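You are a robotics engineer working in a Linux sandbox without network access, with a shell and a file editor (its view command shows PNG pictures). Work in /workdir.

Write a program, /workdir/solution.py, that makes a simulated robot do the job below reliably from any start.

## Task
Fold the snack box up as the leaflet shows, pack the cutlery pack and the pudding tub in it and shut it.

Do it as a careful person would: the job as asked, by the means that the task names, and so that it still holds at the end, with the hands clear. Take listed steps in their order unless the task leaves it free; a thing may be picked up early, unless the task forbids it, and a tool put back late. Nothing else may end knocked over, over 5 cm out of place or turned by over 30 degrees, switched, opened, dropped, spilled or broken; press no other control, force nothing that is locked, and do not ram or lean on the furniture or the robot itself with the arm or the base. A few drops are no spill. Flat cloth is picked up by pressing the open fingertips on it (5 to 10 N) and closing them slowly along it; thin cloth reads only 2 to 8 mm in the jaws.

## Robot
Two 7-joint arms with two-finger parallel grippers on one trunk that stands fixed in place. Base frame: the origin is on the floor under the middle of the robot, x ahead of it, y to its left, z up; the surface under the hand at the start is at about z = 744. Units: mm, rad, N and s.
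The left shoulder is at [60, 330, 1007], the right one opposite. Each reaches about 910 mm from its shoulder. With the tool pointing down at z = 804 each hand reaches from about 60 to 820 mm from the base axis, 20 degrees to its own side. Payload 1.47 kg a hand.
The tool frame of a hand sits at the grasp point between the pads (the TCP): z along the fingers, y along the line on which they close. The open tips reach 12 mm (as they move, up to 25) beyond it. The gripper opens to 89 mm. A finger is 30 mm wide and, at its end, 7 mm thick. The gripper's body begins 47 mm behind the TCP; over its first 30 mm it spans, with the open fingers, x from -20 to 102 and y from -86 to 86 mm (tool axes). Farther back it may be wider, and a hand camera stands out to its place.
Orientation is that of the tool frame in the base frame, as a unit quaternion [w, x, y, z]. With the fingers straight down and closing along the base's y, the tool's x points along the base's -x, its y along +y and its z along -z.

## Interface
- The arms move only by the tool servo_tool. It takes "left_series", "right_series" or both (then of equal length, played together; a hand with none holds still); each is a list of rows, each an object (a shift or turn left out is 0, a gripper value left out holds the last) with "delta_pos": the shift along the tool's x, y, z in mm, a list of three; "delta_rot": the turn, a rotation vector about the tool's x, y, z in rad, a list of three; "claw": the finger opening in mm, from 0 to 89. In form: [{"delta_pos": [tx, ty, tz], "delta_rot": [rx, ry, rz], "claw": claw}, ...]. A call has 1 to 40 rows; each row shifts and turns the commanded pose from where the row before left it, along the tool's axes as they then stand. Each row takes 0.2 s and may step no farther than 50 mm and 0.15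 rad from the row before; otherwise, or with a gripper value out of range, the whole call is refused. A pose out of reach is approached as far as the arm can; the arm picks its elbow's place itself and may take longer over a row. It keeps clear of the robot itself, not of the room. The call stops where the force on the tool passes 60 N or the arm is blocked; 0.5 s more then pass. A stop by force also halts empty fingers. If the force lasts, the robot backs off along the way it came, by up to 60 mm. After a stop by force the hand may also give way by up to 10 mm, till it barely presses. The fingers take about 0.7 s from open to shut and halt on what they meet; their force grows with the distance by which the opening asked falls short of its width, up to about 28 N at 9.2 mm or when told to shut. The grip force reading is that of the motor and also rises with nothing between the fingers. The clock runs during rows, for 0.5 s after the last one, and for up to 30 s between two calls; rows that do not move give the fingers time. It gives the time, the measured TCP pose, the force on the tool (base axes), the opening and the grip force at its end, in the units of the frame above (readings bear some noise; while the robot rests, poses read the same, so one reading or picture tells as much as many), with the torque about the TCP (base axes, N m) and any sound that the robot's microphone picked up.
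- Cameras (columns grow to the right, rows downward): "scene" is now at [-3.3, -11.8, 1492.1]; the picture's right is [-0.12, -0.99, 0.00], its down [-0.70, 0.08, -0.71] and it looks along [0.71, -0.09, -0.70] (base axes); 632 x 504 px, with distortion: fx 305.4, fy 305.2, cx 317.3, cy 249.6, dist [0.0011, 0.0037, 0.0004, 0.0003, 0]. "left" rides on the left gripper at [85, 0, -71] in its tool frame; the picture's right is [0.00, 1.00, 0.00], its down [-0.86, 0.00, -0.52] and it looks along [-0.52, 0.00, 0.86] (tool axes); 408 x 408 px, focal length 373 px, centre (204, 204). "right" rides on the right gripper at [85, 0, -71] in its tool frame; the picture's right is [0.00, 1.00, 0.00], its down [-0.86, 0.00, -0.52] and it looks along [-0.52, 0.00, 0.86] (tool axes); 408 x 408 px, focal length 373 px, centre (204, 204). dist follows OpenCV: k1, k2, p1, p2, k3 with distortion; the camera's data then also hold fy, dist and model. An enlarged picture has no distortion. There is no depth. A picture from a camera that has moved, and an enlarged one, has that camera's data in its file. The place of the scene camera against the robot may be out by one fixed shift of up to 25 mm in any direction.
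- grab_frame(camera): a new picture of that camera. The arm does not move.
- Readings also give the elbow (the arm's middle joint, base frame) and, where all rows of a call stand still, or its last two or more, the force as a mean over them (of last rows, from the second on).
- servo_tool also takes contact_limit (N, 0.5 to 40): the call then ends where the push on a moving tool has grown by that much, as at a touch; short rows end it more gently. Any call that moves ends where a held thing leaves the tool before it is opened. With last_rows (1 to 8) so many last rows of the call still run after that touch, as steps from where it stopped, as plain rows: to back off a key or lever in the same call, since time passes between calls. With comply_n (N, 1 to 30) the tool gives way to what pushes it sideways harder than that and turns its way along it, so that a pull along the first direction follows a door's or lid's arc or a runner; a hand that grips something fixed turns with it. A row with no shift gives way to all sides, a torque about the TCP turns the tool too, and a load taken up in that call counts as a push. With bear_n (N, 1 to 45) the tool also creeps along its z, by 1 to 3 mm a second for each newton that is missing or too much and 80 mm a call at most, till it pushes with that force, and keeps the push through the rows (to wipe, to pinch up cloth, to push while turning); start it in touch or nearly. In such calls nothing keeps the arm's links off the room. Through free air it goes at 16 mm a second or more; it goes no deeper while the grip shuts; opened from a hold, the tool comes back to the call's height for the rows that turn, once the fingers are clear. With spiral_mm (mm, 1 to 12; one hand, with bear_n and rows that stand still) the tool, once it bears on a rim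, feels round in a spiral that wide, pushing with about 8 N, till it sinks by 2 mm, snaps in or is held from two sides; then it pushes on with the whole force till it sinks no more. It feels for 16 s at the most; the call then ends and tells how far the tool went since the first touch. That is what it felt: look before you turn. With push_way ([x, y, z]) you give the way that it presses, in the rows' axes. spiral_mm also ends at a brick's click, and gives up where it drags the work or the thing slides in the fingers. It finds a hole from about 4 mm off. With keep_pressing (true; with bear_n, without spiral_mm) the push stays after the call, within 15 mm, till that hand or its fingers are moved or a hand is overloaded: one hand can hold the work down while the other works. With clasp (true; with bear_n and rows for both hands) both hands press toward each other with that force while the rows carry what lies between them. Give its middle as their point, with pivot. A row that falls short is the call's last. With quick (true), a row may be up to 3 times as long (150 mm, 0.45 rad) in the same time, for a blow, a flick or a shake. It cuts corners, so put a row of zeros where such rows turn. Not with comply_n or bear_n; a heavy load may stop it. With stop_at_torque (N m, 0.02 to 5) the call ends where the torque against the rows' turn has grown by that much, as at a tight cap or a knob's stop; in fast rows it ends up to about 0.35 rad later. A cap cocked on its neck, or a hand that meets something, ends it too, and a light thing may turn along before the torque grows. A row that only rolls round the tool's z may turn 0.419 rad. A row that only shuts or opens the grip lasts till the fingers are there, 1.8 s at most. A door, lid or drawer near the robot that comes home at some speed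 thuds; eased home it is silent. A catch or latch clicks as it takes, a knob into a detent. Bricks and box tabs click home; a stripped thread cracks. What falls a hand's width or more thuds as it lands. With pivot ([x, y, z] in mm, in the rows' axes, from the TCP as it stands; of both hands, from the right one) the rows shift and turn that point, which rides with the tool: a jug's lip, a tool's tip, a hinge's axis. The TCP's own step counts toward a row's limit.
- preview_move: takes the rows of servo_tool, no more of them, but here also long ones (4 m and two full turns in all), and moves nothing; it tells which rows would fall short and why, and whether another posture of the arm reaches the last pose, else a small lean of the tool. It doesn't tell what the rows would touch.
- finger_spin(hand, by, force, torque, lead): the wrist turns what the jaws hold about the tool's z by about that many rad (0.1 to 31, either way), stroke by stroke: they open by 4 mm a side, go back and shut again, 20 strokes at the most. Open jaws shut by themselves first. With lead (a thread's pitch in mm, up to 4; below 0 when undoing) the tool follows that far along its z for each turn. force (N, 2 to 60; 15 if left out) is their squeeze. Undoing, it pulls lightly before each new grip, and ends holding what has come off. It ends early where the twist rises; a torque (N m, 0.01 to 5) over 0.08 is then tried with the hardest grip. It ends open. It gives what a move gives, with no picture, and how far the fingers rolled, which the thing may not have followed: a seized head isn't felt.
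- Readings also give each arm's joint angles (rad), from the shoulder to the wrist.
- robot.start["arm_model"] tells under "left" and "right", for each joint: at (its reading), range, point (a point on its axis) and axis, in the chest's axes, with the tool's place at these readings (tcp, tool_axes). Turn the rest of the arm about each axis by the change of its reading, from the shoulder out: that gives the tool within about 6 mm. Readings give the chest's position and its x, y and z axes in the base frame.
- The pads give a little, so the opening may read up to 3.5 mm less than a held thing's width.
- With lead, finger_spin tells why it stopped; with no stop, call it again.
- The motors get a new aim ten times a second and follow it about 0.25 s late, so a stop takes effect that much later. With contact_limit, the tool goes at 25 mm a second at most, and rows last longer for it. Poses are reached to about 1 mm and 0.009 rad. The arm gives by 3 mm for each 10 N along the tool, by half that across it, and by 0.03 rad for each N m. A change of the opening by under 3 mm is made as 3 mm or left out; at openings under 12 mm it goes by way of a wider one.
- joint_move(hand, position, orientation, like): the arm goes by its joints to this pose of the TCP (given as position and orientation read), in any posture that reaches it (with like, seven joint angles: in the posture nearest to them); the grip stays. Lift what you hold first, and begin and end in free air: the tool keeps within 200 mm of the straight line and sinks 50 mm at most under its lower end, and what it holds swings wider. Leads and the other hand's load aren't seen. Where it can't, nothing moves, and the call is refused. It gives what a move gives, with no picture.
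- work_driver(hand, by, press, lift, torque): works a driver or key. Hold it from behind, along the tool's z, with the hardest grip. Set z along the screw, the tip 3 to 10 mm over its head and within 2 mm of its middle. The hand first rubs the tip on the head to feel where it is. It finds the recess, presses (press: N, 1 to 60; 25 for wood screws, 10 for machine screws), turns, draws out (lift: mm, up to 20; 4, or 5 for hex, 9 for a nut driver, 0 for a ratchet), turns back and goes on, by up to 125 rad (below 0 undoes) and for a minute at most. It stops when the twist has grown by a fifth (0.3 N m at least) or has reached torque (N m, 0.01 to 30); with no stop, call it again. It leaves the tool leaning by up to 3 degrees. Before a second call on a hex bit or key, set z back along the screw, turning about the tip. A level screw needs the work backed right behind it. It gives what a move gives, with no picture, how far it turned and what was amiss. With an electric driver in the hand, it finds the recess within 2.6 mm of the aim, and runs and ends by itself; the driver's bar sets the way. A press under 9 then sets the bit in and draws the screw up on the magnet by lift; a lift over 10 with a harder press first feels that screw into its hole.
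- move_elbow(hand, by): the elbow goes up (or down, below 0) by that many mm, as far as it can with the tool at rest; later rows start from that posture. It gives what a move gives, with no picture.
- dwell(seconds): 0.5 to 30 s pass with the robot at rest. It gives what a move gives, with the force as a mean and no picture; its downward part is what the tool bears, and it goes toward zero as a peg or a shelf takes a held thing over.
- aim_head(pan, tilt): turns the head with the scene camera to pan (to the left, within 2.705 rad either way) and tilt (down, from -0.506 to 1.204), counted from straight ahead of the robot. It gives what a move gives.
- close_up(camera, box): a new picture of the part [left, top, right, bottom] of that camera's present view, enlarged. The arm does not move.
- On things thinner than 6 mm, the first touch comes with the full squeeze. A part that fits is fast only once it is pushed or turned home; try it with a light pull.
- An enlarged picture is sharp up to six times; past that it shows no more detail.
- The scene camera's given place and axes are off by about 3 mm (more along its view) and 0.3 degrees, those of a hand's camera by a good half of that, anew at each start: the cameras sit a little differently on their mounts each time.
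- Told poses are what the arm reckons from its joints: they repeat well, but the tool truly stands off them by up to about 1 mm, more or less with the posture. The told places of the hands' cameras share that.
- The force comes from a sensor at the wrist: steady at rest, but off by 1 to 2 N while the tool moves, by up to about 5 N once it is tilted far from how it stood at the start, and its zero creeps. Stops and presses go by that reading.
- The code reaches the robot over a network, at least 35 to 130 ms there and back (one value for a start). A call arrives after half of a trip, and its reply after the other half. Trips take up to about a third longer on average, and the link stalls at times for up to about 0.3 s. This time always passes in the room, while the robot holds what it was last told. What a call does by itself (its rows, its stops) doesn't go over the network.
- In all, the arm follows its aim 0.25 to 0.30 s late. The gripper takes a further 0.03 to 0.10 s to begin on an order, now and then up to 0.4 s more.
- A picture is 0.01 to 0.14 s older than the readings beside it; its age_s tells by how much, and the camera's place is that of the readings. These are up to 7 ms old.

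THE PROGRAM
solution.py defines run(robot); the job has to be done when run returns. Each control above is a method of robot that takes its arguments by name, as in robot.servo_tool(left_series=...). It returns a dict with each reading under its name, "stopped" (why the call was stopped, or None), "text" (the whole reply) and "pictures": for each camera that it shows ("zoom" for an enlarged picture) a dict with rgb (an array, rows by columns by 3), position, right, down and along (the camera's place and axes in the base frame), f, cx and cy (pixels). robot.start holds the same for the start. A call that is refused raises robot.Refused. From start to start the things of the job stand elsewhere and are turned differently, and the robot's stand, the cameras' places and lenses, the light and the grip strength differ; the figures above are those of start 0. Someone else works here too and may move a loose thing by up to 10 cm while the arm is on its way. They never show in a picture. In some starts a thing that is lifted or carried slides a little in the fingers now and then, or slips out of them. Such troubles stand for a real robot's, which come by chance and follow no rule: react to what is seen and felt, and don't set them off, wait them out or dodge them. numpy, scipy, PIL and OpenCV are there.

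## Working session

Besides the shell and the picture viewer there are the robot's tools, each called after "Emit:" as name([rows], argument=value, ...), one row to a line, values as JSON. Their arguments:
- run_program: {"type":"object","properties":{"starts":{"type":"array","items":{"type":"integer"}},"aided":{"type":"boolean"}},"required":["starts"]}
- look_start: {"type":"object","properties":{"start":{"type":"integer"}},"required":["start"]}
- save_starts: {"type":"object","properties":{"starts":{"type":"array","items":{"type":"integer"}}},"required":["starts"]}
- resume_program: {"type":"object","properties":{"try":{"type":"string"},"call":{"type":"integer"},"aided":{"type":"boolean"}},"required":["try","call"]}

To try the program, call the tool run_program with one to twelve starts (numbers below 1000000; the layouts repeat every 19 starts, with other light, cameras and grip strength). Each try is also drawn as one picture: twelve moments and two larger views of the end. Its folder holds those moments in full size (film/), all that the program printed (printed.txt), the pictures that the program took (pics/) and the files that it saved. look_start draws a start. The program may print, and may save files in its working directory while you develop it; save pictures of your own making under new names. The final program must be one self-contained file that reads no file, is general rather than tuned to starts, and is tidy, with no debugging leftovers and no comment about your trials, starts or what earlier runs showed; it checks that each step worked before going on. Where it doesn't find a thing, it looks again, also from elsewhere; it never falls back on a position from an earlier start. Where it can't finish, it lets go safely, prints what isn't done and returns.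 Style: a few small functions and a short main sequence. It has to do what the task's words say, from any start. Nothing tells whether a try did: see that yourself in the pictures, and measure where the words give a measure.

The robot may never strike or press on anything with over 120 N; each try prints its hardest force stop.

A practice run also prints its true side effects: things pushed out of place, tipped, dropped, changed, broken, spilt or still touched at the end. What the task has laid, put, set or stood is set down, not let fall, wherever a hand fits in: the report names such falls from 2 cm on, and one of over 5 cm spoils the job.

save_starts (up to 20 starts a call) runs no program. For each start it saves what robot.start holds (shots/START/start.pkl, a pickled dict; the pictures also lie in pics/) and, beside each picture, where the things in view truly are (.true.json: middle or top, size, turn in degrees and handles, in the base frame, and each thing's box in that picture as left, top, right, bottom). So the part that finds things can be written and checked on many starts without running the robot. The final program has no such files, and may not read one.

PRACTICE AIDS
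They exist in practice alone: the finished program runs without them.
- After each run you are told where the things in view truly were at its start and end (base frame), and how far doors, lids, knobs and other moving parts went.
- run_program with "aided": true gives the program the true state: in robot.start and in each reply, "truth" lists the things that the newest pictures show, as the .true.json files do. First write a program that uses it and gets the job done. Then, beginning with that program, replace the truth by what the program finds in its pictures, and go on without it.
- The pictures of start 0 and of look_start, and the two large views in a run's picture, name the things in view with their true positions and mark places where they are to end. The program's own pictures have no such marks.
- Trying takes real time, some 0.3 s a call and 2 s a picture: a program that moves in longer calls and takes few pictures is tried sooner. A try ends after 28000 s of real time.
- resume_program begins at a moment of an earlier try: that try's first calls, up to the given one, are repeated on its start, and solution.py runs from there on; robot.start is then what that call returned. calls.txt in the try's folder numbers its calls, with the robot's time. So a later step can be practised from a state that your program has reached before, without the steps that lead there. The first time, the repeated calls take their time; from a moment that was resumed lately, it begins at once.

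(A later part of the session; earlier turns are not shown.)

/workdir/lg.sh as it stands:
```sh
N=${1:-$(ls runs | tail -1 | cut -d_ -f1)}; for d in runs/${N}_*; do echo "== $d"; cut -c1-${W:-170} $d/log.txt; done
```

```bash
cd /workdir; sh lg.sh | grep -v -e bias -e 'find the'
```

```text
== runs/058_start48
  box 491 -200 -92.6 err 1.4 0.5 -0.6 z0.3
#16 t=37 [2] slide the blank to the table's edge
  box 491 -200 -92.6 err 0.6 1.0 -0.6 z0.3
  drag to [ 385. -175. -100.] 6
  box 393 -179 -97.8 err 1.0 -1.2 0.2 z0.3
  box 391 -177 -98.0 err -0.6 1.0 -0.1 z0.3
#47 t=87 [3] raise the front wall
  box 395 -176 -101.2 err -0.5 1.5 -0.3 z0.3 front=58/83
#62 t=128 [4] slide the blank within easy reach
  box 392 -174 -101.2 err -3.0 3.5 -0.3 z0.3
  drag to [ 455. -175.  -95.] 4
  box 460 -175 -96.1 err -1.0 2.4 0.1 z0.3
  box 461 -177 -96.0 err -0.0 0.4 -0.0 z0.3
#92 t=174 [5] break the back crease
  box 461 -177 -96.0 err 0.5 0.4 -0.0 z0.3
  box 466 -178 -96.4 err -5.8 0.2 -0.1 z-29.7 front=84/72
#111 t=211 [6] raise the back wall
  stop#124 fold_back_wall+9 stopped in row 4 (left hand): the held thing left the tool; 
  box 455 -168 -101.7 err -1.8 1.1 -0.2 z0.3 back=84
#128 t=265 [7] turn the left ears in
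  box 454 -169 -101.7 err -0.8 -0.5 -0.2 z0.3 back=60 lid=0 Lo=41/43 Lfe=12/94 Lbe=84/90
#151 t=347 [8] turn the right ears in
  box 455 -166 -101.5 err -0.6 2.1 -0.3 z0.3 back=61 lid=0 Ro=42/44 Rfe=13/96 Rbe=84/90 Lo=42/43
#174 t=428 [9] lock the right wall
!! Trying to lock the right wall: the inner wall is caught.
  box 455 -162 -102.4 err -0.9 3.6 -1.3 z0.3 back=59 lid=0 Ro=77/53 Rt=0/20 Ri=0/45 Rfe=90/96 Rw=0/21 Lo=41/43
!! Trying to lock the right wall: the inner wall is caught.
  box 456 -161 -103.3 err -1.0 6.6 -0.7 z0.3 back=57 lid=-12 Ro=77/56 Rt=0/19 Ri=0/45 Rfe=90/100 Rw=0/63 Lo=44/42
!! Trying to lock the right wall: the inner wall is caught.
GAVE UP
== runs/058_start50
  box 616 -160 -179.0 err -1.0 -2.2 0.0 z0.3
#16 t=40 [2] slide the blank to the table's edge
  box 617 -160 -179.0 err 0.0 -1.8 0.0 z0.3
  drag to [ 505. -160.  -95.] 13
  box 506 -147 -108.1 err 0.5 -0.2 -0.1 z0.3
  drag to [ 505. -160.  -95.] 3
  box 506 -158 -99.5 err 0.2 -0.5 0.5 z0.3
  drag to [ 505. -160.  -95.] 2
  box 506 -159 -96.8 err 0.0 -0.8 0.2 z0.3
  box 506 -160 -96.7 err -0.4 -2.1 0.2 z0.3
#82 t=157 [3] raise the front wall
  box 508 -159 -98.6 err -0.3 -1.1 0.3 z0.3 front=54/85
#97 t=200 [4] slide the blank within easy reach
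  box 506 -159 -98.6 err -2.3 -1.1 0.3 z0.3
  drag to [ 530. -175.  -95.] 2
  box 529 -172 -95.8 err -1.2 0.0 0.2 z0.3
  box 530 -173 -95.6 err 0.4 -1.3 0.1 z0.3
#128 t=252 [5] break the back crease
  box 530 -173 -95.6 err 0.4 -1.3 0.1 z0.3
  box 536 -174 -95.9 err -6.5 -1.5 0.1 z-29.7 front=84/71
#147 t=289 [6] raise the back wall
  stop#160 fold_back_wall+9 stopped in row 4 (left hand): the held thing left the tool; 
  box 512 -170 -100.6 err -1.8 -3.2 0.3 z0.3 back=83
#164 t=345 [7] turn the left ears in
  box 512 -172 -100.2 err -1.1 -5.5 0.4 z0.3 back=64 lid=0 Lo=42/45 Lfe=19/97 Lbe=87/97
#187 t=429 [8] turn the right ears in
  box 512 -170 -100.2 err -1.1 -2.5 -0.2 z0.3 back=64 lid=0 Ro=41/42 Rfe=18/90 Rbe=83/88 Lo=43/44 Lfe=90/96 Lbe=90/96
#210 t=512 [9] lock the right wall
  stop#228 roll_side+15 stopped in row 2 (right hand): the held thing left the tool;
   #235 +23 r@100.0,0.9,78.1 r F0.4,-0.3,0.0 l F0.7,0.2,-0.7 front=87 Ro=90 Rt=86 Ri=93 Rfe=90 Rbe=90 Rw=13 Lo=43 Lfe=96 Lbe=96
   #236 +23 r@100.7,1.7,67.3 r F0.6,-0.1,0.2 l F0.7,0.3,-0.8 back=86
  heard#237 roll_side+23 click, click
   #237 +23 r@100.0,2.2,64.7 r F0.4,-3.2,5.9 l F0.5,0.9,-0.7 Rt=89 Ri=90
  box 514 -170 -99.6 err 1.9 -4.2 -0.2 z0.3 lid=0 Rw=0/13 Lo=40/43 Lfe=90/96 Lbe=90/96
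#244 t=580 [10] lock the left wall
  stop#254 roll_side+15 stopped in row 4 (left hand): the held thing left the tool; 
   #263 +23 l@100.8,1.6,78.1 r F0.6,-0.9,-0.1 l F0.5,-0.2,0.1 Lo=90 Lt=83 Li=96 Lfe=90 Lbe=90
   #264 +23 l@99.8,1.0,66.9 r F0.4,-1.0,-0.1 l F0.4,-0.6,0.1
  heard#265 roll_side+23 click, click
   #265 +23 l@100.0,1.8,65.3 r F0.4,-0.8,0.0 l F0.7,0.3,3.4 Lt=88 Li=91
  box 515 -169 -100.5 err 1.0 -2.7 -0.8 z0.3 lid=0 Rw=0/13
#272 t=628 [11] pack the cutlery pack
   #284 +9 l@402.2,161.9,59.3 r F0.3,-0.5,-0.3 l F0.4,-0.3,-0.6
   #285 +10 l@0.9,7.7,97.7 r F0.2,-0.5,-0.1 l F0.9,-0.6,0.4 back=89
   #286 +11 l@-0.9,31.5,17.9 r F0.1,-0.5,-0.5 l F0.3,-0.5,0.6 front=89
   #287 +14 l@-0.9,31.1,18.2 r F0.3,-0.5,-0.2 l F0.2,-0.6,0.2 front=86 back=87
   #288 +15 l@-0.1,5.9,129.1 r F0.1,-0.6,-0.2 l F0.0,-0.4,-0.2
   #289 +17 r@289.7,-40.0,200.4 r F0.3,-0.5,0.3 l F0.5,-0.3,-0.1
   #290 +17 r F0.3,-0.5,-0.2 l F0.3,-0.3,0.0
  heard#291 pack+17 thud
   #291 +17 l@290.1,-41.1,201.4 r F0.5,-0.4,-0.1 l F0.5,-0.1,-0.6
   #292 +17 r F0.4,-0.4,-0.3 l F0.2,-0.2,-0.4
  box 482 -160 -98.6 err 1.2 -2.7 -0.6 z0.3 lid=0 Rw=0/13
#295 t=666 [12] pack the pudding tub
!! Trying to pack the pudding tub: a finger landed on the pudding tub.
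  box 482 -160 -98.6 err 1.2 -2.7 -0.6 z0.3 lid=0 Rw=0/13
   #326 +9 l@307.8,182.6,64.4 r F0.6,-0.6,-0.1 l F0.4,-0.2,-0.3 back=89
   #327 +10 l@-0.7,-23.7,94.5 r F0.6,-0.8,-0.3 l F0.3,-0.2,-0.1 front=89
   #328 +11 l@0.5,-3.7,14.3 r F0.5,-0.7,-0.3 l F0.6,-0.5,0.5
   #329 +14 l@0.3,-5.4,17.1 r F0.7,-0.7,-0.2 l F0.5,-0.5,1.0
   #330 +15 l@-0.1,-48.5,137.1 r F0.6,-0.9,-0.5 l F0.5,-0.3,0.8
   #331 +17 r@289.5,-40.1,199.9 r F0.3,-1.0,-0.7 l F0.5,-0.5,0.7
   #332 +17 r F0.3,-0.8,-0.6 l F0.5,-0.4,0.7
   #333 +17 l@289.7,-39.6,200.8 r F0.3,-1.1,-0.4 l F0.4,-0.4,0.0
   #334 +17 r F0.4,-0.8,-0.4 l F0.5,-0.6,-0.2
  box 482 -160 -98.6 err 1.2 -2.7 -0.6 z0.3 lid=0 Rw=0/13
#336 t=730 [13] fold the tuck flap
  box 480 -160 -98.2 err -2.3 -2.9 0.1 z0.3 lid=0 flap=39 Rw=0/8
#352 t=768 [14] fold the right wing
  box 478 -158 -98.4 err -2.0 -1.9 -1.0 z0.3 lid=0 flap=38 Rw=93/95
#365 t=810 [15] fold the left wing
  box 473 -158 -98.8 err -5.7 -0.9 0.1 z0.3 lid=0 flap=36 Rw=93/95 Lw=100/96
#378 t=852 [16] shut the lid
  stop#386 shut_lid+7 stopped in row 28 (right hand): the force on the tool passed
!! Trying to shut the lid: stopped in row 28 (right hand): the force on the tool passed its limit at 62 N (the readings are from after the stop); the commanded pose is no
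  box 492 -161 -90.5 err -2.7 -2.8 0.9 z0.3 lid=8 flap=64 Rw=92/95 Lw=88/96
  stop#403 shut_lid+7 stopped in row 24 (right hand): the held thing left the tool
  stop#404 shut_lid+7 stopped in row 11 (right hand): the held thing left the tool
  box 490 -164 -99.5 err -1.5 -1.2 0.2 z0.3 lid=52 flap=60 Rw=80/95 Lw=88/96
!! Trying to shut the lid: the lid is not shut.
  box 490 -164 -99.5 err -1.5 -1.2 0.2 z0.3 lid=52 flap=60 Rw=80/95 Lw=88/96
  box 489 -166 -99.8 err -1.4 -2.1 0.1 z0.3 lid=51 flap=90 Rw=82/95 Lw=80/96
!! Trying to shut the lid: the lid is not shut.
GAVE UP
== runs/058_start54
  box 620 -347 -42.8 err 0.1 0.4 0.2 z0.1
#16 t=39 [2] slide the blank to the table's edge
  box 619 -346 -43.1 err -1.1 0.6 -0.1 z0.1
  drag to [ 525. -235. -100.] 10
  box 565 -269 -71.9 err 1.0 -1.0 0.1 z0.1
  drag to [ 525. -235. -100.] 6
  box 554 -252 -80.5 err 1.0 1.0 -0.5 z0.1
  drag to [ 525. -235. -100.] 4
  box 544 -245 -86.5 err 0.0 1.0 0.5 z0.1
  drag to [ 525. -235. -100.] 3
  box 538 -241 -90.6 err 1.0 -0.2 0.4 z0.1
  drag to [ 525. -235. -100.] 3
!! Trying to slide the blank to the table's edge: the blank does not follow the fingers.
  box 533 -236 -94.8 err 1.4 0.0 0.1 z0.1
  box 532 -236 -94.8 err 1.1 0.0 0.1 z0.1
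  box 530 -236 -94.9 err -1.0 0.5 -0.1 z0.1
#140 t=245 [3] raise the front wall
  box 532 -235 -96.1 err -0.7 1.2 -0.3 z0.1 front=51/86
#156 t=288 [4] slide the blank within easy reach
  box 530 -234 -96.1 err -3.2 1.5 -0.3 z0.1
  box 533 -235 -95.9 err -0.4 1.0 -0.1 z0.1
#168 t=309 [5] break the back crease
  box 533 -236 -95.9 err -0.4 -0.0 -0.1 z0.1
  box 537 -235 -95.9 err -5.4 1.5 0.1 z-29.9 front=84/71
#188 t=348 [6] raise the back wall
  stop#202 fold_back_wall+9 stopped in row 4 (left hand): the held thing left the tool; 
  box 517 -232 -99.3 err -2.4 0.8 -0.2 z0.1 back=85
#206 t=406 [7] turn the left ears in
  box 515 -236 -99.7 err -1.7 -3.2 -0.3 z0.1 back=60 lid=0 Lo=40/44 Lfe=16/93 Lbe=81/92
#229 t=490 [8] turn the right ears in
  box 514 -232 -99.7 err -1.4 -0.2 -0.0 z0.1 back=62 lid=0 Ro=42/43 Rfe=17/93 Rbe=83/87 Lo=42/43
#252 t=573 [9] lock the right wall
!! Trying to lock the right wall: the inner wall is caught.
  box 510 -229 -101.4 err -3.9 2.4 -1.7 z0.1 back=64 lid=0 Ro=80/51 Rt=0/18 Ri=0/58 Rw=0/26 Lo=41/42
!! Trying to lock the right wall: the inner wall is caught.
  box 501 -228 -104.4 err -8.9 4.4 -2.9 z0.1 back=78 lid=0 Ro=78/48 Rt=0/20 Ri=0/61 Rw=0/25 Lo=42/42
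  stop#317 roll_side+15 stopped in row 5 (right hand): the held thing left the tool;
!! Trying to lock the right wall: the inner wall is caught.
GAVE UP
```

```bash
cd /workdir && ls && wc src/*.py && cat src/a_geometry.py src/b_vision.py
```

```text
build.sh
col.py
crit.txt
dev.py
dev_survey.py
extra.py
fake.py
fitc.py
fmap.pkl
fmap.py
goals.txt
kin.py
lay.pkl
lay.py
ld.py
lg.sh
lib0.py
lib1.py
lib1_good.py
lib1_old.py
log.txt
m.png
m0.png
m1.png
main.py
mk.sh
mont.py
need.py
pics
pr.sh
rect.py
runs
shots
solution.py
src
start0
sub.py
t1.py
t2.py
t3.py
t4.py
t5.py
t6.py
t7.py
top.py
  160   698  5166 src/a_geometry.py
  148   674  6105 src/b_vision.py
  159   807  7517 src/c_rig.py
   85   439  4270 src/d_eyes.py
  151   860  7066 src/e_placing.py
  173  1009  8223 src/f_tray.py
   80   483  4005 src/g_packing.py
   74   415  3255 src/h_lid.py
   47   194  1653 src/i_main.py
 1077  5579 47260 total
"""Folds the snack box, packs the cutlery pack and the pudding tub, and shuts the lid.

Lengths are in mm and angles in degrees. The box frame has its origin on the table under the
middle of the base panel, u to the right, v toward the lid and z up. Hand poses are written for
the right hand (side +1) and are mirrored in u for the left hand (side -1).
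"""
import itertools
import math
import re
from collections import namedtuple
from contextlib import suppress

import cv2
import numpy as np
from scipy.ndimage import map_coordinates
from scipy.spatial.transform import Rotation

RIGHT, LEFT = 1, -1
SIDES = (RIGHT, LEFT)
NAME = {RIGHT: "right", LEFT: "left"}
X, Y, Z = np.eye(3)


class Setback(Exception):
    """A step did not work out; it may be tried again."""


def require(condition, complaint):
    if not condition:
        raise Setback(complaint)


# ---------------------------------------------------------------- geometry

Pose = namedtuple("Pose", "p R claw")


def vec(*values):
    return np.array(values, float)


def unit(v):
    return v / np.linalg.norm(v)


def sin(angle):
    return math.sin(math.radians(angle))


def cos(angle):
    return math.cos(math.radians(angle))


def bearing(v):
    return math.degrees(math.atan2(v[1], v[0]))


def wrap(angle, period=360):
    return (angle + period / 2) % period - period / 2


def rot(axis, angle):
    return cv2.Rodrigues(axis * math.radians(angle))[0]


def turn_between(a, b):
    return Rotation.from_matrix(a.T @ b).as_rotvec()


def upright(camera):
    """Tool axes with the fingers straight down and the hand camera on that bearing."""
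    return rot(Z, camera) * vec(1, -1, -1)


def tip_at(point, out=0, front=0, camera=180, claw=0, spot=(0, 0)):
    """The pose that puts a spot (tool x, y) of the fingertips at a point, the hand leaning out and to the front."""
    R = rot(X, front) @ rot(Y, out) @ upright(camera)
    length = math.sqrt(55 ** 2 - (claw / 2 - 9) ** 2) - 29.8
    return Pose(vec(*point) - R @ vec(*spot, length), R, claw)


def turned(pose, pivot, axis, angle):
    Q, pivot = rot(axis, angle), vec(*pivot)
    return Pose(pivot + Q @ (pose.p - pivot), Q @ pose.R, pose.claw)


def shifted(pose, u=0, v=0, z=0, claw=None):
    return Pose(pose.p + vec(u, v, z), pose.R, pose.claw if claw is None else claw)


def drawn_back(pose, distance, claw=None):
    return shifted(pose, *(-distance * pose.R[:, 2]), claw=claw)


# ---------------------------------------------------------------- the blank

Panel = namedtuple("Panel", "parent hinge axis outline")
CREASE, SIDE_CREASE, EAR_CREASE = 58.5, 100.85, 98.5
WALL, LID, CARD = 62.2, 114.3, 1.5


def make_panels():
    """The panels of the flat blank, parents first, keyed by name or by (name, side).

    The base and the back wall each turn up from the table about the crease between them.
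    """
    def flat(points):
        return np.array([(u, v, CARD / 2) for u, v in points])

    def middle(parent, v, half):
        return Panel(parent, vec(0, v, CARD / 2), np.sign(v) * X, flat(half + [(-a, b) for a, b in half[::-1]]))

    panels = {
        "base": middle(None, CREASE, [(SIDE_CREASE, -CREASE), (SIDE_CREASE, CREASE)])._replace(axis=-X),
        "front": middle("base", -CREASE, [(98.5, -CREASE), (98.5, -120.3)]),
        "back": middle(None, CREASE, [(98.5, CREASE), (98.5, 120.7)]),
        "lid": middle("back", 120.7, [(93, 120.7), (93, 235)]),
        "flap": middle("lid", 235, [(88.5, 235), (88.5, 276), (81, 288), (70, 292.3)]),
    }
    ear = [(EAR_CREASE, 120.3), (130, 116.5), (153, 103.5), (153, 63), (EAR_CREASE, 61)]
    for side in SIDES:
        for name, parent, outline in (
                ("front ear", "front", [(u, -v) for u, v in ear]),
                ("back ear", "back", ear),
                ("outer", "base", [(SIDE_CREASE, -59), (162.9, -59), (162.9, 59), (SIDE_CREASE, 59)]),
                ("top", ("outer", side), [(162.9, -56.5), (167.7, -56.5), (167.7, 56.5), (162.9, 56.5)]),
                ("inner", ("top", side), [(167.7, -56.5), (229, -53.5), (229, 53.5), (167.7, 56.5)]),
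                ("wing", "lid", [(93, 123), (108.5, 125.5), (120.5, 134), (146.7, 171.5), (146.7, 211.5), (93, 231)])):
            points = flat([(side * u, v) for u, v in outline])
            panels[name, side] = Panel(parent, points[0], -side * Y, points)
    return panels


PANELS = make_panels()
PLACE = ("x", "y", "yaw")


def flat_blank(x, y, z, yaw):
    """A state of the box: its place on the table and the angle of every crease."""
    return {"x": x, "y": y, "z": z, "yaw": yaw, **dict.fromkeys(PANELS, 0.0)}


def place_of(box):
    return vec(box["x"], box["y"], wrap(box["yaw"] + 90) - 90)


def box_frame(box):
    return vec(box["x"], box["y"], box["z"]), rot(Z, box["yaw"])


def outlines(box):
    """The outline of every panel in the base frame."""
    frames, result = {None: box_frame(box)}, {}
    for key, panel in PANELS.items():
        origin, R = frames[panel.parent]
        Q = R @ rot(panel.axis, max(box[key], 0))
        frames[key] = origin + (R - Q) @ panel.hinge, Q
        result[key] = frames[key][0] + panel.outline @ Q.T
    return result


# ---------------------------------------------------------------- seeing

CELL = 5
GRID = np.stack(np.mgrid[0:1100:CELL, -1000:700:CELL], -1).astype(float)


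def filled(shape, point_sets):
    mask = np.zeros(shape, np.uint8)
    for points in point_sets:
        cv2.fillConvexPoly(mask, cv2.convexHull(np.round(points * 16).astype(np.int32)), 1, shift=4)
    return mask


def floor_plan(solids, corner=GRID[0, 0], shape=GRID.shape[:2]):
    return filled(shape, ((points[:, :2] - corner)[:, ::-1] / CELL for points in solids))


class View:
    """A picture with its camera."""

    def __init__(self, picture):
        self.rgb = cv2.GaussianBlur(np.asarray(picture["rgb"], np.float32), (0, 0), 1)
        self.position = vec(*picture["position"])
        self.axes = vec(picture["right"], picture["down"], picture["along"])
        self.focal, self.centre = picture["f"], vec(picture["cx"], picture["cy"]) - 0.5

    def project(self, points):
        local = (points - self.position) @ self.axes.T
        return local[..., :2] / np.maximum(local[..., 2:], 20) * self.focal + self.centre

    def on_level(self, pixels, z):
        rays = (pixels - self.centre) / self.focal @ self.axes[:2] + self.axes[2]
        return self.position + rays * (z - self.position[2]) / rays[..., 2:]

    def from_above(self, image, z, grid=GRID):
        pixels = self.project(np.dstack([grid, np.full(grid.shape[:2], z)]))
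        return cv2.remap(image, pixels.astype(np.float32), None, cv2.INTER_LINEAR)

    def cover(self, solids):
        return filled(self.rgb.shape[:2], map(self.project, solids))


class Palette:
    """How white things, the table and the card look to one camera, learnt from a picture of the flat blank."""

    def __init__(self, view, region):
        pixels = view.rgb[region]
        level = np.percentile(pixels.sum(1), 75) / 3
        self.white, self.floor = np.ones(3), 0.04 * level
        tints = self.tint(pixels[pixels.sum(1) > level])
        self.tints = vec((0, 0), (-0.35, -0.12), (0.15, -0.3))
        for _ in range(8):
            kind = ((tints[:, None] - self.tints) ** 2).sum(2).argmin(1)
            for k in np.unique(kind):
                self.tints[k] = np.median(tints[kind == k], 0)
        self.white = np.exp(np.insert(self.tints[0], 1, 0))
        self.tints -= self.tints[0].copy()

    def tint(self, rgb):
        log = np.log(rgb / self.white + self.floor)
        return log[..., ::2] - log[..., 1:2]

    def evidence(self, view):
        """+1 on card, -1 on the table and about 0 on anything grey, such as the arms."""
        distance = ((self.tint(view.rgb)[..., None, :] - self.tints) ** 2).sum(-1)
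        weight = np.exp((distance.min(-1, keepdims=True) - distance) / 0.02)
        return (weight @ vec(-0.05, -1, 1) / weight.sum(-1)).astype(np.float32)


def climb(score, state, steps, halvings=7):
    """Maximises a score by trying each entry of the state up and down, in ever smaller steps."""
    best = score(state)
    for level in range(halvings):
        for _ in range(8):
            before = best
            for key, sign in itertools.product(steps, (1, -1)):
                trial = {**state, key: state[key] + sign * steps[key] / 2 ** level}
                value = score(trial)
                if value > best:
                    state, best = trial, value
            if best == before:
                break
    return state


def overlap(box, view, evidence):
    mask = view.cover(outlines(box).values())
    return cv2.mean(evidence, mask)[0] * cv2.countNonZero(mask)


def find_blank(view, evidence, z):
    """Searches the whole table for the flat blank."""
    plan, found = view.from_above(evidence, z), []
    for yaw in range(-270, 90, 6):
        stencil = floor_plan(outlines(flat_blank(0, 0, 0, yaw)).values(), -70 * CELL, (141, 141))
        match = cv2.filter2D(plan, -1, stencil.astype(np.float32), borderType=cv2.BORDER_CONSTANT)
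        found.append((match.max(), *GRID.reshape(-1, 2)[match.argmax()], yaw))
    _, x, y, yaw = max(found)
    return flat_blank(x, y, z, yaw)



def opened(mask, size):
    return cv2.morphologyEx(mask.astype(np.uint8), cv2.MORPH_OPEN, np.ones((size, size), np.uint8))


def blobs(mask, least):
    count, labels, stats, _ = cv2.connectedComponentsWithStats(mask.astype(np.uint8))
    return [labels == k for k in range(1, count) if stats[k, cv2.CC_STAT_AREA] >= least]


def table_outline(view, evidence, z):
    parts = blobs(opened(evidence < -0.55, 5), 1500)
    require(parts, "the table is not in view")
    points = view.on_level(np.argwhere(np.any(parts, 0))[:, ::-1], z)[:, :2].astype(np.float32)
    return np.insert(cv2.boxPoints(cv2.minAreaRect(points)), 2, z, 1)


def signed_distance(mask):
    """For each cell of GRID, how far it lies inside the mask."""
    inside, outside = (cv2.distanceTransform(part, cv2.DIST_L2, 5) for part in (mask, 1 - mask))
    return CELL * np.clip(np.where(mask, inside - 0.5, 0.5 - outside), -100, 100)


def blue_lettering(view, palette, kernel):
    paper = palette.tint(cv2.morphologyEx(view.rgb, cv2.MORPH_CLOSE, kernel))
    red, blue = np.moveaxis(palette.tint(view.rgb) - paper, -1, 0)
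    return opened((blue > 0.09) & (blue - red > 0.16) & (np.abs(paper).max(-1) < 0.27), 2)


def orange_lid(view, palette, kernel):
    return opened(palette.tint(view.rgb)[..., 0] > palette.tints[2, 0] + 0.27, 3)


def find_mark(view, palette, thing, z):
    """The middle and the bearing of the mark on top of a thing, or None."""
    def square(size):
        return np.ones((1 + 2 * int(size / 2 * view.focal / (view.position[2] - z)),) * 2, np.uint8)

    mask, best = thing.mark(view, palette, square(9)), (9, None)
    for blob in blobs(cv2.dilate(mask, square(thing.mark_gaps)), 100):
        points = view.on_level(np.argwhere(blob * mask)[:, ::-1], z)[:, :2]
        middle, size, angle = cv2.minAreaRect(points.astype(np.float32))
        misfit = np.abs(np.sort(size) - thing.mark_size).max()
        if misfit < best[0]:
            best = misfit, (vec(*middle, z), angle + 90 * (size[0] < size[1]))
    return best[1]
```

```bash
cd /workdir && cat src/c_rig.py src/d_eyes.py
```

```text
# ---------------------------------------------------------------- moving

SHOULDER = {side: vec(60, -330 * side, 1007) for side in SIDES}
WRIST = 225
PARK = tip_at((290, -40, 200), out=15, camera=90, claw=30)


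def lean_and_roll(R, side):
    """Splits tool axes into a lean and a camera bearing that never crosses the wrist's end stop."""
    axis = np.cross(-Z, R[:, 2])
    size = np.linalg.norm(axis)
    lean = axis * math.degrees(math.atan2(size, -R[2, 2])) / max(size, 1e-9)
    return vec(*lean[:2], 35 * side + wrap(bearing(rot(lean, -1) @ R[:, 0]) - 35 * side))


def between(side, start, goal, step, turn):
    """Evenly spaced poses from start to goal, at most step mm and turn degrees apart."""
    a, b = lean_and_roll(start.R, side), lean_and_roll(goal.R, side)
    swing = np.linalg.norm((b - a)[:2]) + abs(b[2] - a[2])
    count = math.ceil(max(np.linalg.norm(goal.p - start.p) / step, swing / turn, 1))
    for share in np.arange(1, count + 1) / count:
        *lean, roll = a + (b - a) * share
        yield Pose(start.p + (goal.p - start.p) * share, rot(vec(*lean, 0), 1) @ upright(roll), goal.claw)


def servo_row(start, goal):
    return {"delta_pos": (start.R.T @ (goal.p - start.p)).tolist(),
            "delta_rot": turn_between(start.R, goal.R).tolist(), "claw": float(goal.claw)}


class Arms:
    """Both arms. Poses and forces are given in the box frame, mirrored for the left hand."""

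    def __init__(self, robot, frame):
        self.robot, self.frame, self.readings, self.clicks = robot, frame, robot.start, 0
        self.aim = {side: self.measured(side) for side in SIDES}

    def call(self, tool, **arguments):
        self.readings = getattr(self.robot, tool)(**arguments)
        self.clicks += str(self.readings.get("heard")).count("click")
        return self.readings["stopped"]

    def reading(self, side, name):
        return self.readings[f"{NAME[side]}_{name}"]

    def measured(self, side):
        R = Rotation.from_quat(np.roll(self.reading(side, "orientation"), -1)).as_matrix()
        return Pose(vec(*self.reading(side, "position")), R, np.clip(self.reading(side, "gripper_width"), 0, 89))

    def to_base(self, side, pose):
        axes = self.frame[1] * vec(side, 1, 1)
        return Pose(self.frame[0] + axes @ pose.p, axes @ pose.R * vec(1, side, 1), pose.claw)

    def to_box(self, side, pose):
        axes = (self.frame[1] * vec(side, 1, 1)).T
        return Pose(axes @ (pose.p - self.frame[0]), axes @ pose.R * vec(1, side, 1), pose.claw)

    def pose(self, side):
        return self.to_box(side, self.measured(side))

    def force(self, side):
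        return vec(*self.reading(side, "wrist_force")) @ self.frame[1] * vec(side, 1, 1)

    def upper_arm(self, side):
        """Points that enclose the arm from the shoulder to the elbow."""
        corners = vec(*itertools.product((-100, 100), repeat=3))
        return np.vstack([SHOULDER[side] + corners, self.reading(side, "elbow") + corners])

    def play(self, series, **options):
        """Plays equally long lists of base-frame poses; tells whether a touch ended them."""
        while all(series.values()):
            rows = {f"{NAME[side]}_series": list(map(servo_row, [self.aim[side], *poses], poses[:40]))
                    for side, poses in series.items()}
            stopped = self.call("servo_tool", **rows, **options)
            if stopped:
                self.aim = {side: self.measured(side) for side in SIDES}
                return stopped
            self.aim.update({side: poses[:40][-1] for side, poses in series.items()})
            series = {side: poses[40:] for side, poses in series.items()}
        for side in series:
            if np.linalg.norm(self.measured(side).p - self.aim[side].p) > 25:
                self.aim[side] = self.measured(side)
                return f"the {NAME[side]} hand fell short"
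        return None

    def waypoints(self, side, goals, step, turn):
        return [pose for a, b in zip([self.aim[side], *goals], goals) for pose in between(side, a, b, step, turn)]

    def move(self, side, *path, step=40, turn=8):
        """Moves one hand through the poses, and goes on after card has sprung off its fingers."""
        goals = [self.to_base(side, pose) for pose in path]
        for _ in range(3):
            goals = self.waypoints(side, goals, step, turn)
            stopped = self.play({side: goals})
            if not stopped:
                return
            if "left the tool" not in stopped:
                break
            goals = goals[int(re.search(r"\d+|$", stopped).group() or 1) - 1:]
        raise Setback(stopped)

    def approach(self, side, *path):
        """Moves through free air and takes out the error that is left at the end."""
        self.move(side, *path, path[-1])
        self.aim[side] = self.measured(side)

    def grip(self, side, claw):
        self.play({side: [self.aim[side]._replace(claw=claw)]})
        return self.reading(side, "gripper_width")

    def wait(self, seconds):
        self.call("dwell", seconds=seconds)

    def park(self, side, *path, at=PARK):
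        """Leaves by the path for a place beside the box and takes an elbow-up posture there."""
        self.move(side, *path, at)
        self.take_posture(side, at)

    def take_posture(self, side, pose):
        goal = self.to_base(side, pose)
        ahead = bearing(drawn_back(goal, WRIST).p - SHOULDER[side])
        like = np.radians([side * ahead, 10, 0, 120, 0, 50, side * (ahead - lean_and_roll(goal.R, side)[2])])
        stopped = self.call("joint_move", hand=NAME[side], position=goal.p.tolist(), like=like.tolist(),
                            orientation=np.roll(Rotation.from_matrix(goal.R).as_quat(), 1).tolist())
        self.aim[side] = self.measured(side)
        require(not stopped, stopped)

    def feel_way(self, side, *path, step=4):
        """Moves slowly through the poses; tells whether the hand met something on the way."""
        return self.play({side: self.waypoints(side, [self.to_base(side, pose) for pose in path], step, 2)}, contact_limit=5)

    def press(self, side, pose, force, done=lambda: False):
        """Lowers the fingertips onto a pose until they bear straight down with about that force."""
        self.approach(side, shifted(pose, u=15, z=60), shifted(pose, z=14))
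        zero, offset = self.force(side), vec(0, 0, 3)
        while self.pose(side).p[2] > pose.p[2] - 8 and offset[2] > -35:
            self.move(side, shifted(pose, *offset), step=4)
            error = self.force(side) - zero - force * Z
            if error[2] > -0.15 * force or done():
                return
            offset += np.clip(0.5 * error, -4, 4)
        raise Setback("there was nothing to press on")

    def lift_off(self, side):
        self.move(side, shifted(self.pose(side), z=12, claw=0), step=6)
        self.park(side, shifted(self.pose(side), u=30, z=100, claw=0))

    def let_go(self):
        """Frees both hands from whatever they touch and parks them, as far as the arms can."""
        self.aim = {side: self.measured(side) for side in SIDES}
        for side in SIDES:
            with suppress(Setback, self.robot.Refused):
                self.grip(side, min(self.aim[side].claw + 14, 89))
                self.move(side, drawn_back(self.pose(side), 70), step=10)
        for side in SIDES:
            with suppress(Setback, self.robot.Refused):
                self.park(side, shifted(self.pose(side), z=max(0, PARK.p[2] - self.pose(side).p[2])))



ROUGH_TABLE_Z = 744
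WORKSPACE = vec(*((x, y, ROUGH_TABLE_Z) for x, y in ((400, -700), (850, -700), (850, 200), (400, 200))))


class Eyes:
    """Keeps track of the table, and of the place and the creases of the box."""

    def __init__(self, robot, arms):
        self.robot, self.arms = robot, arms
        self.box, self.bias, self.loose = None, dict.fromkeys((*PLACE, "z"), 0), []

    def picture(self, camera):
        return View(self.robot.grab_frame(camera=camera)["pictures"][camera])

    def close_up(self, points):
        pixels, size = self.scene.project(points), vec(*self.scene.rgb.shape[1::-1])
        corners = [*np.clip(pixels.min(0) - 12, 0, size - 40), *np.clip(pixels.max(0) + 12, 40, size)]
        return View(self.robot.close_up(camera="scene", box=list(map(int, corners)))["pictures"]["zoom"])

    def survey(self, z):
        """Finds the flat blank and maps the table; tells whether the blank was in plain view."""
        view = self.scene = self.picture("scene")
        self.palette = Palette(view, view.cover([WORKSPACE]) > 0)
        evidence = self.palette.evidence(view)
        table = table_outline(view, evidence, z)
        in_table = view.cover([table])
        self.box = self.fit(find_blank(view, evidence * in_table, z), view, evidence * in_table)
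        blank = view.cover(outlines(self.box).values())
        clutter = (evidence > 0.3) & ~cv2.dilate(blank, None, iterations=3)
        self.backdrop = cv2.erode(in_table & ~clutter, None, iterations=2)
        taken = in_table & (evidence > -0.5) & ~blank & ~view.cover(map(self.arms.upper_arm, SIDES))
        self.depth = signed_distance(floor_plan([table]))
        self.room = -signed_distance(opened(view.from_above(taken, z), 5))
        return cv2.mean(evidence, blank)[0] > 0.6

    def fit(self, box, view, evidence, creases=(), **steps):
        smooth = cv2.GaussianBlur(evidence, (0, 0), 2)

        def score(state):
            return overlap(state, view, smooth)

        for crease in creases:
            box = max(({**box, crease: angle} for angle in range(0, 111, 10)), key=score)
        return climb(score, box, {"x": 16, "y": 16, "yaw": 6, **steps, **dict.fromkeys(self.loose, 12)})

    def scene_evidence(self):
        flat = {**self.box, **dict.fromkeys(PANELS, 0)}
        view = self.close_up(np.vstack([*outlines(flat).values(), *outlines(self.box).values()]))
        pixels = np.dstack(np.indices(view.rgb.shape[:2])[::-1])
        backdrop = self.scene.from_above(self.backdrop, 0, view.on_level(pixels, 0)[..., :2])
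        return view, self.palette.evidence(view) * backdrop

    def hand_evidence(self, side):
        view = self.picture(NAME[side])
        card = view.rgb[view.cover(outlines(self.box).values()) > 0]
        view.rgb /= np.exp(np.insert(np.median(self.palette.tint(card), 0) - self.palette.tints[2], 1, 0))
        return view, self.palette.evidence(view)

    def biased(self, box, sign):
        return {key: value + sign * self.bias.get(key, 0) for key, value in box.items()}

    def look(self, *creases):
        """Measures the box anew with the scene camera, searching widely for the creases just folded."""
        self.loose += [crease for crease in creases if crease not in self.loose]
        for _ in range(3):
            before = self.box
            self.box = self.biased(self.fit(self.biased(before, 1), *self.scene_evidence(), creases), -1)
            if np.abs(place_of(self.box) - place_of(before)).max() < 30:
                break
        self.arms.frame = box_frame(self.box)
        return self.box

    def settle(self, angle, *creases):
        """Notes creases whose angle is known, so that they are no longer fitted."""
        self.box.update(dict.fromkeys(creases, angle))
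        self.loose = [crease for crease in self.loose if crease not in creases]

    def spot(self, thing, around, reach, height):
        """Looks for a thing whose top is that high over the table in one part of the scene."""
        shift = vec(self.bias["x"], self.bias["y"], self.bias["z"])
        view = self.close_up(around + shift + reach * vec(X, Y, -X, -Y))
        found = find_mark(view, self.palette, thing, self.box["z"] + height + shift[2])
        return found and (found[0] - shift, found[1])
```

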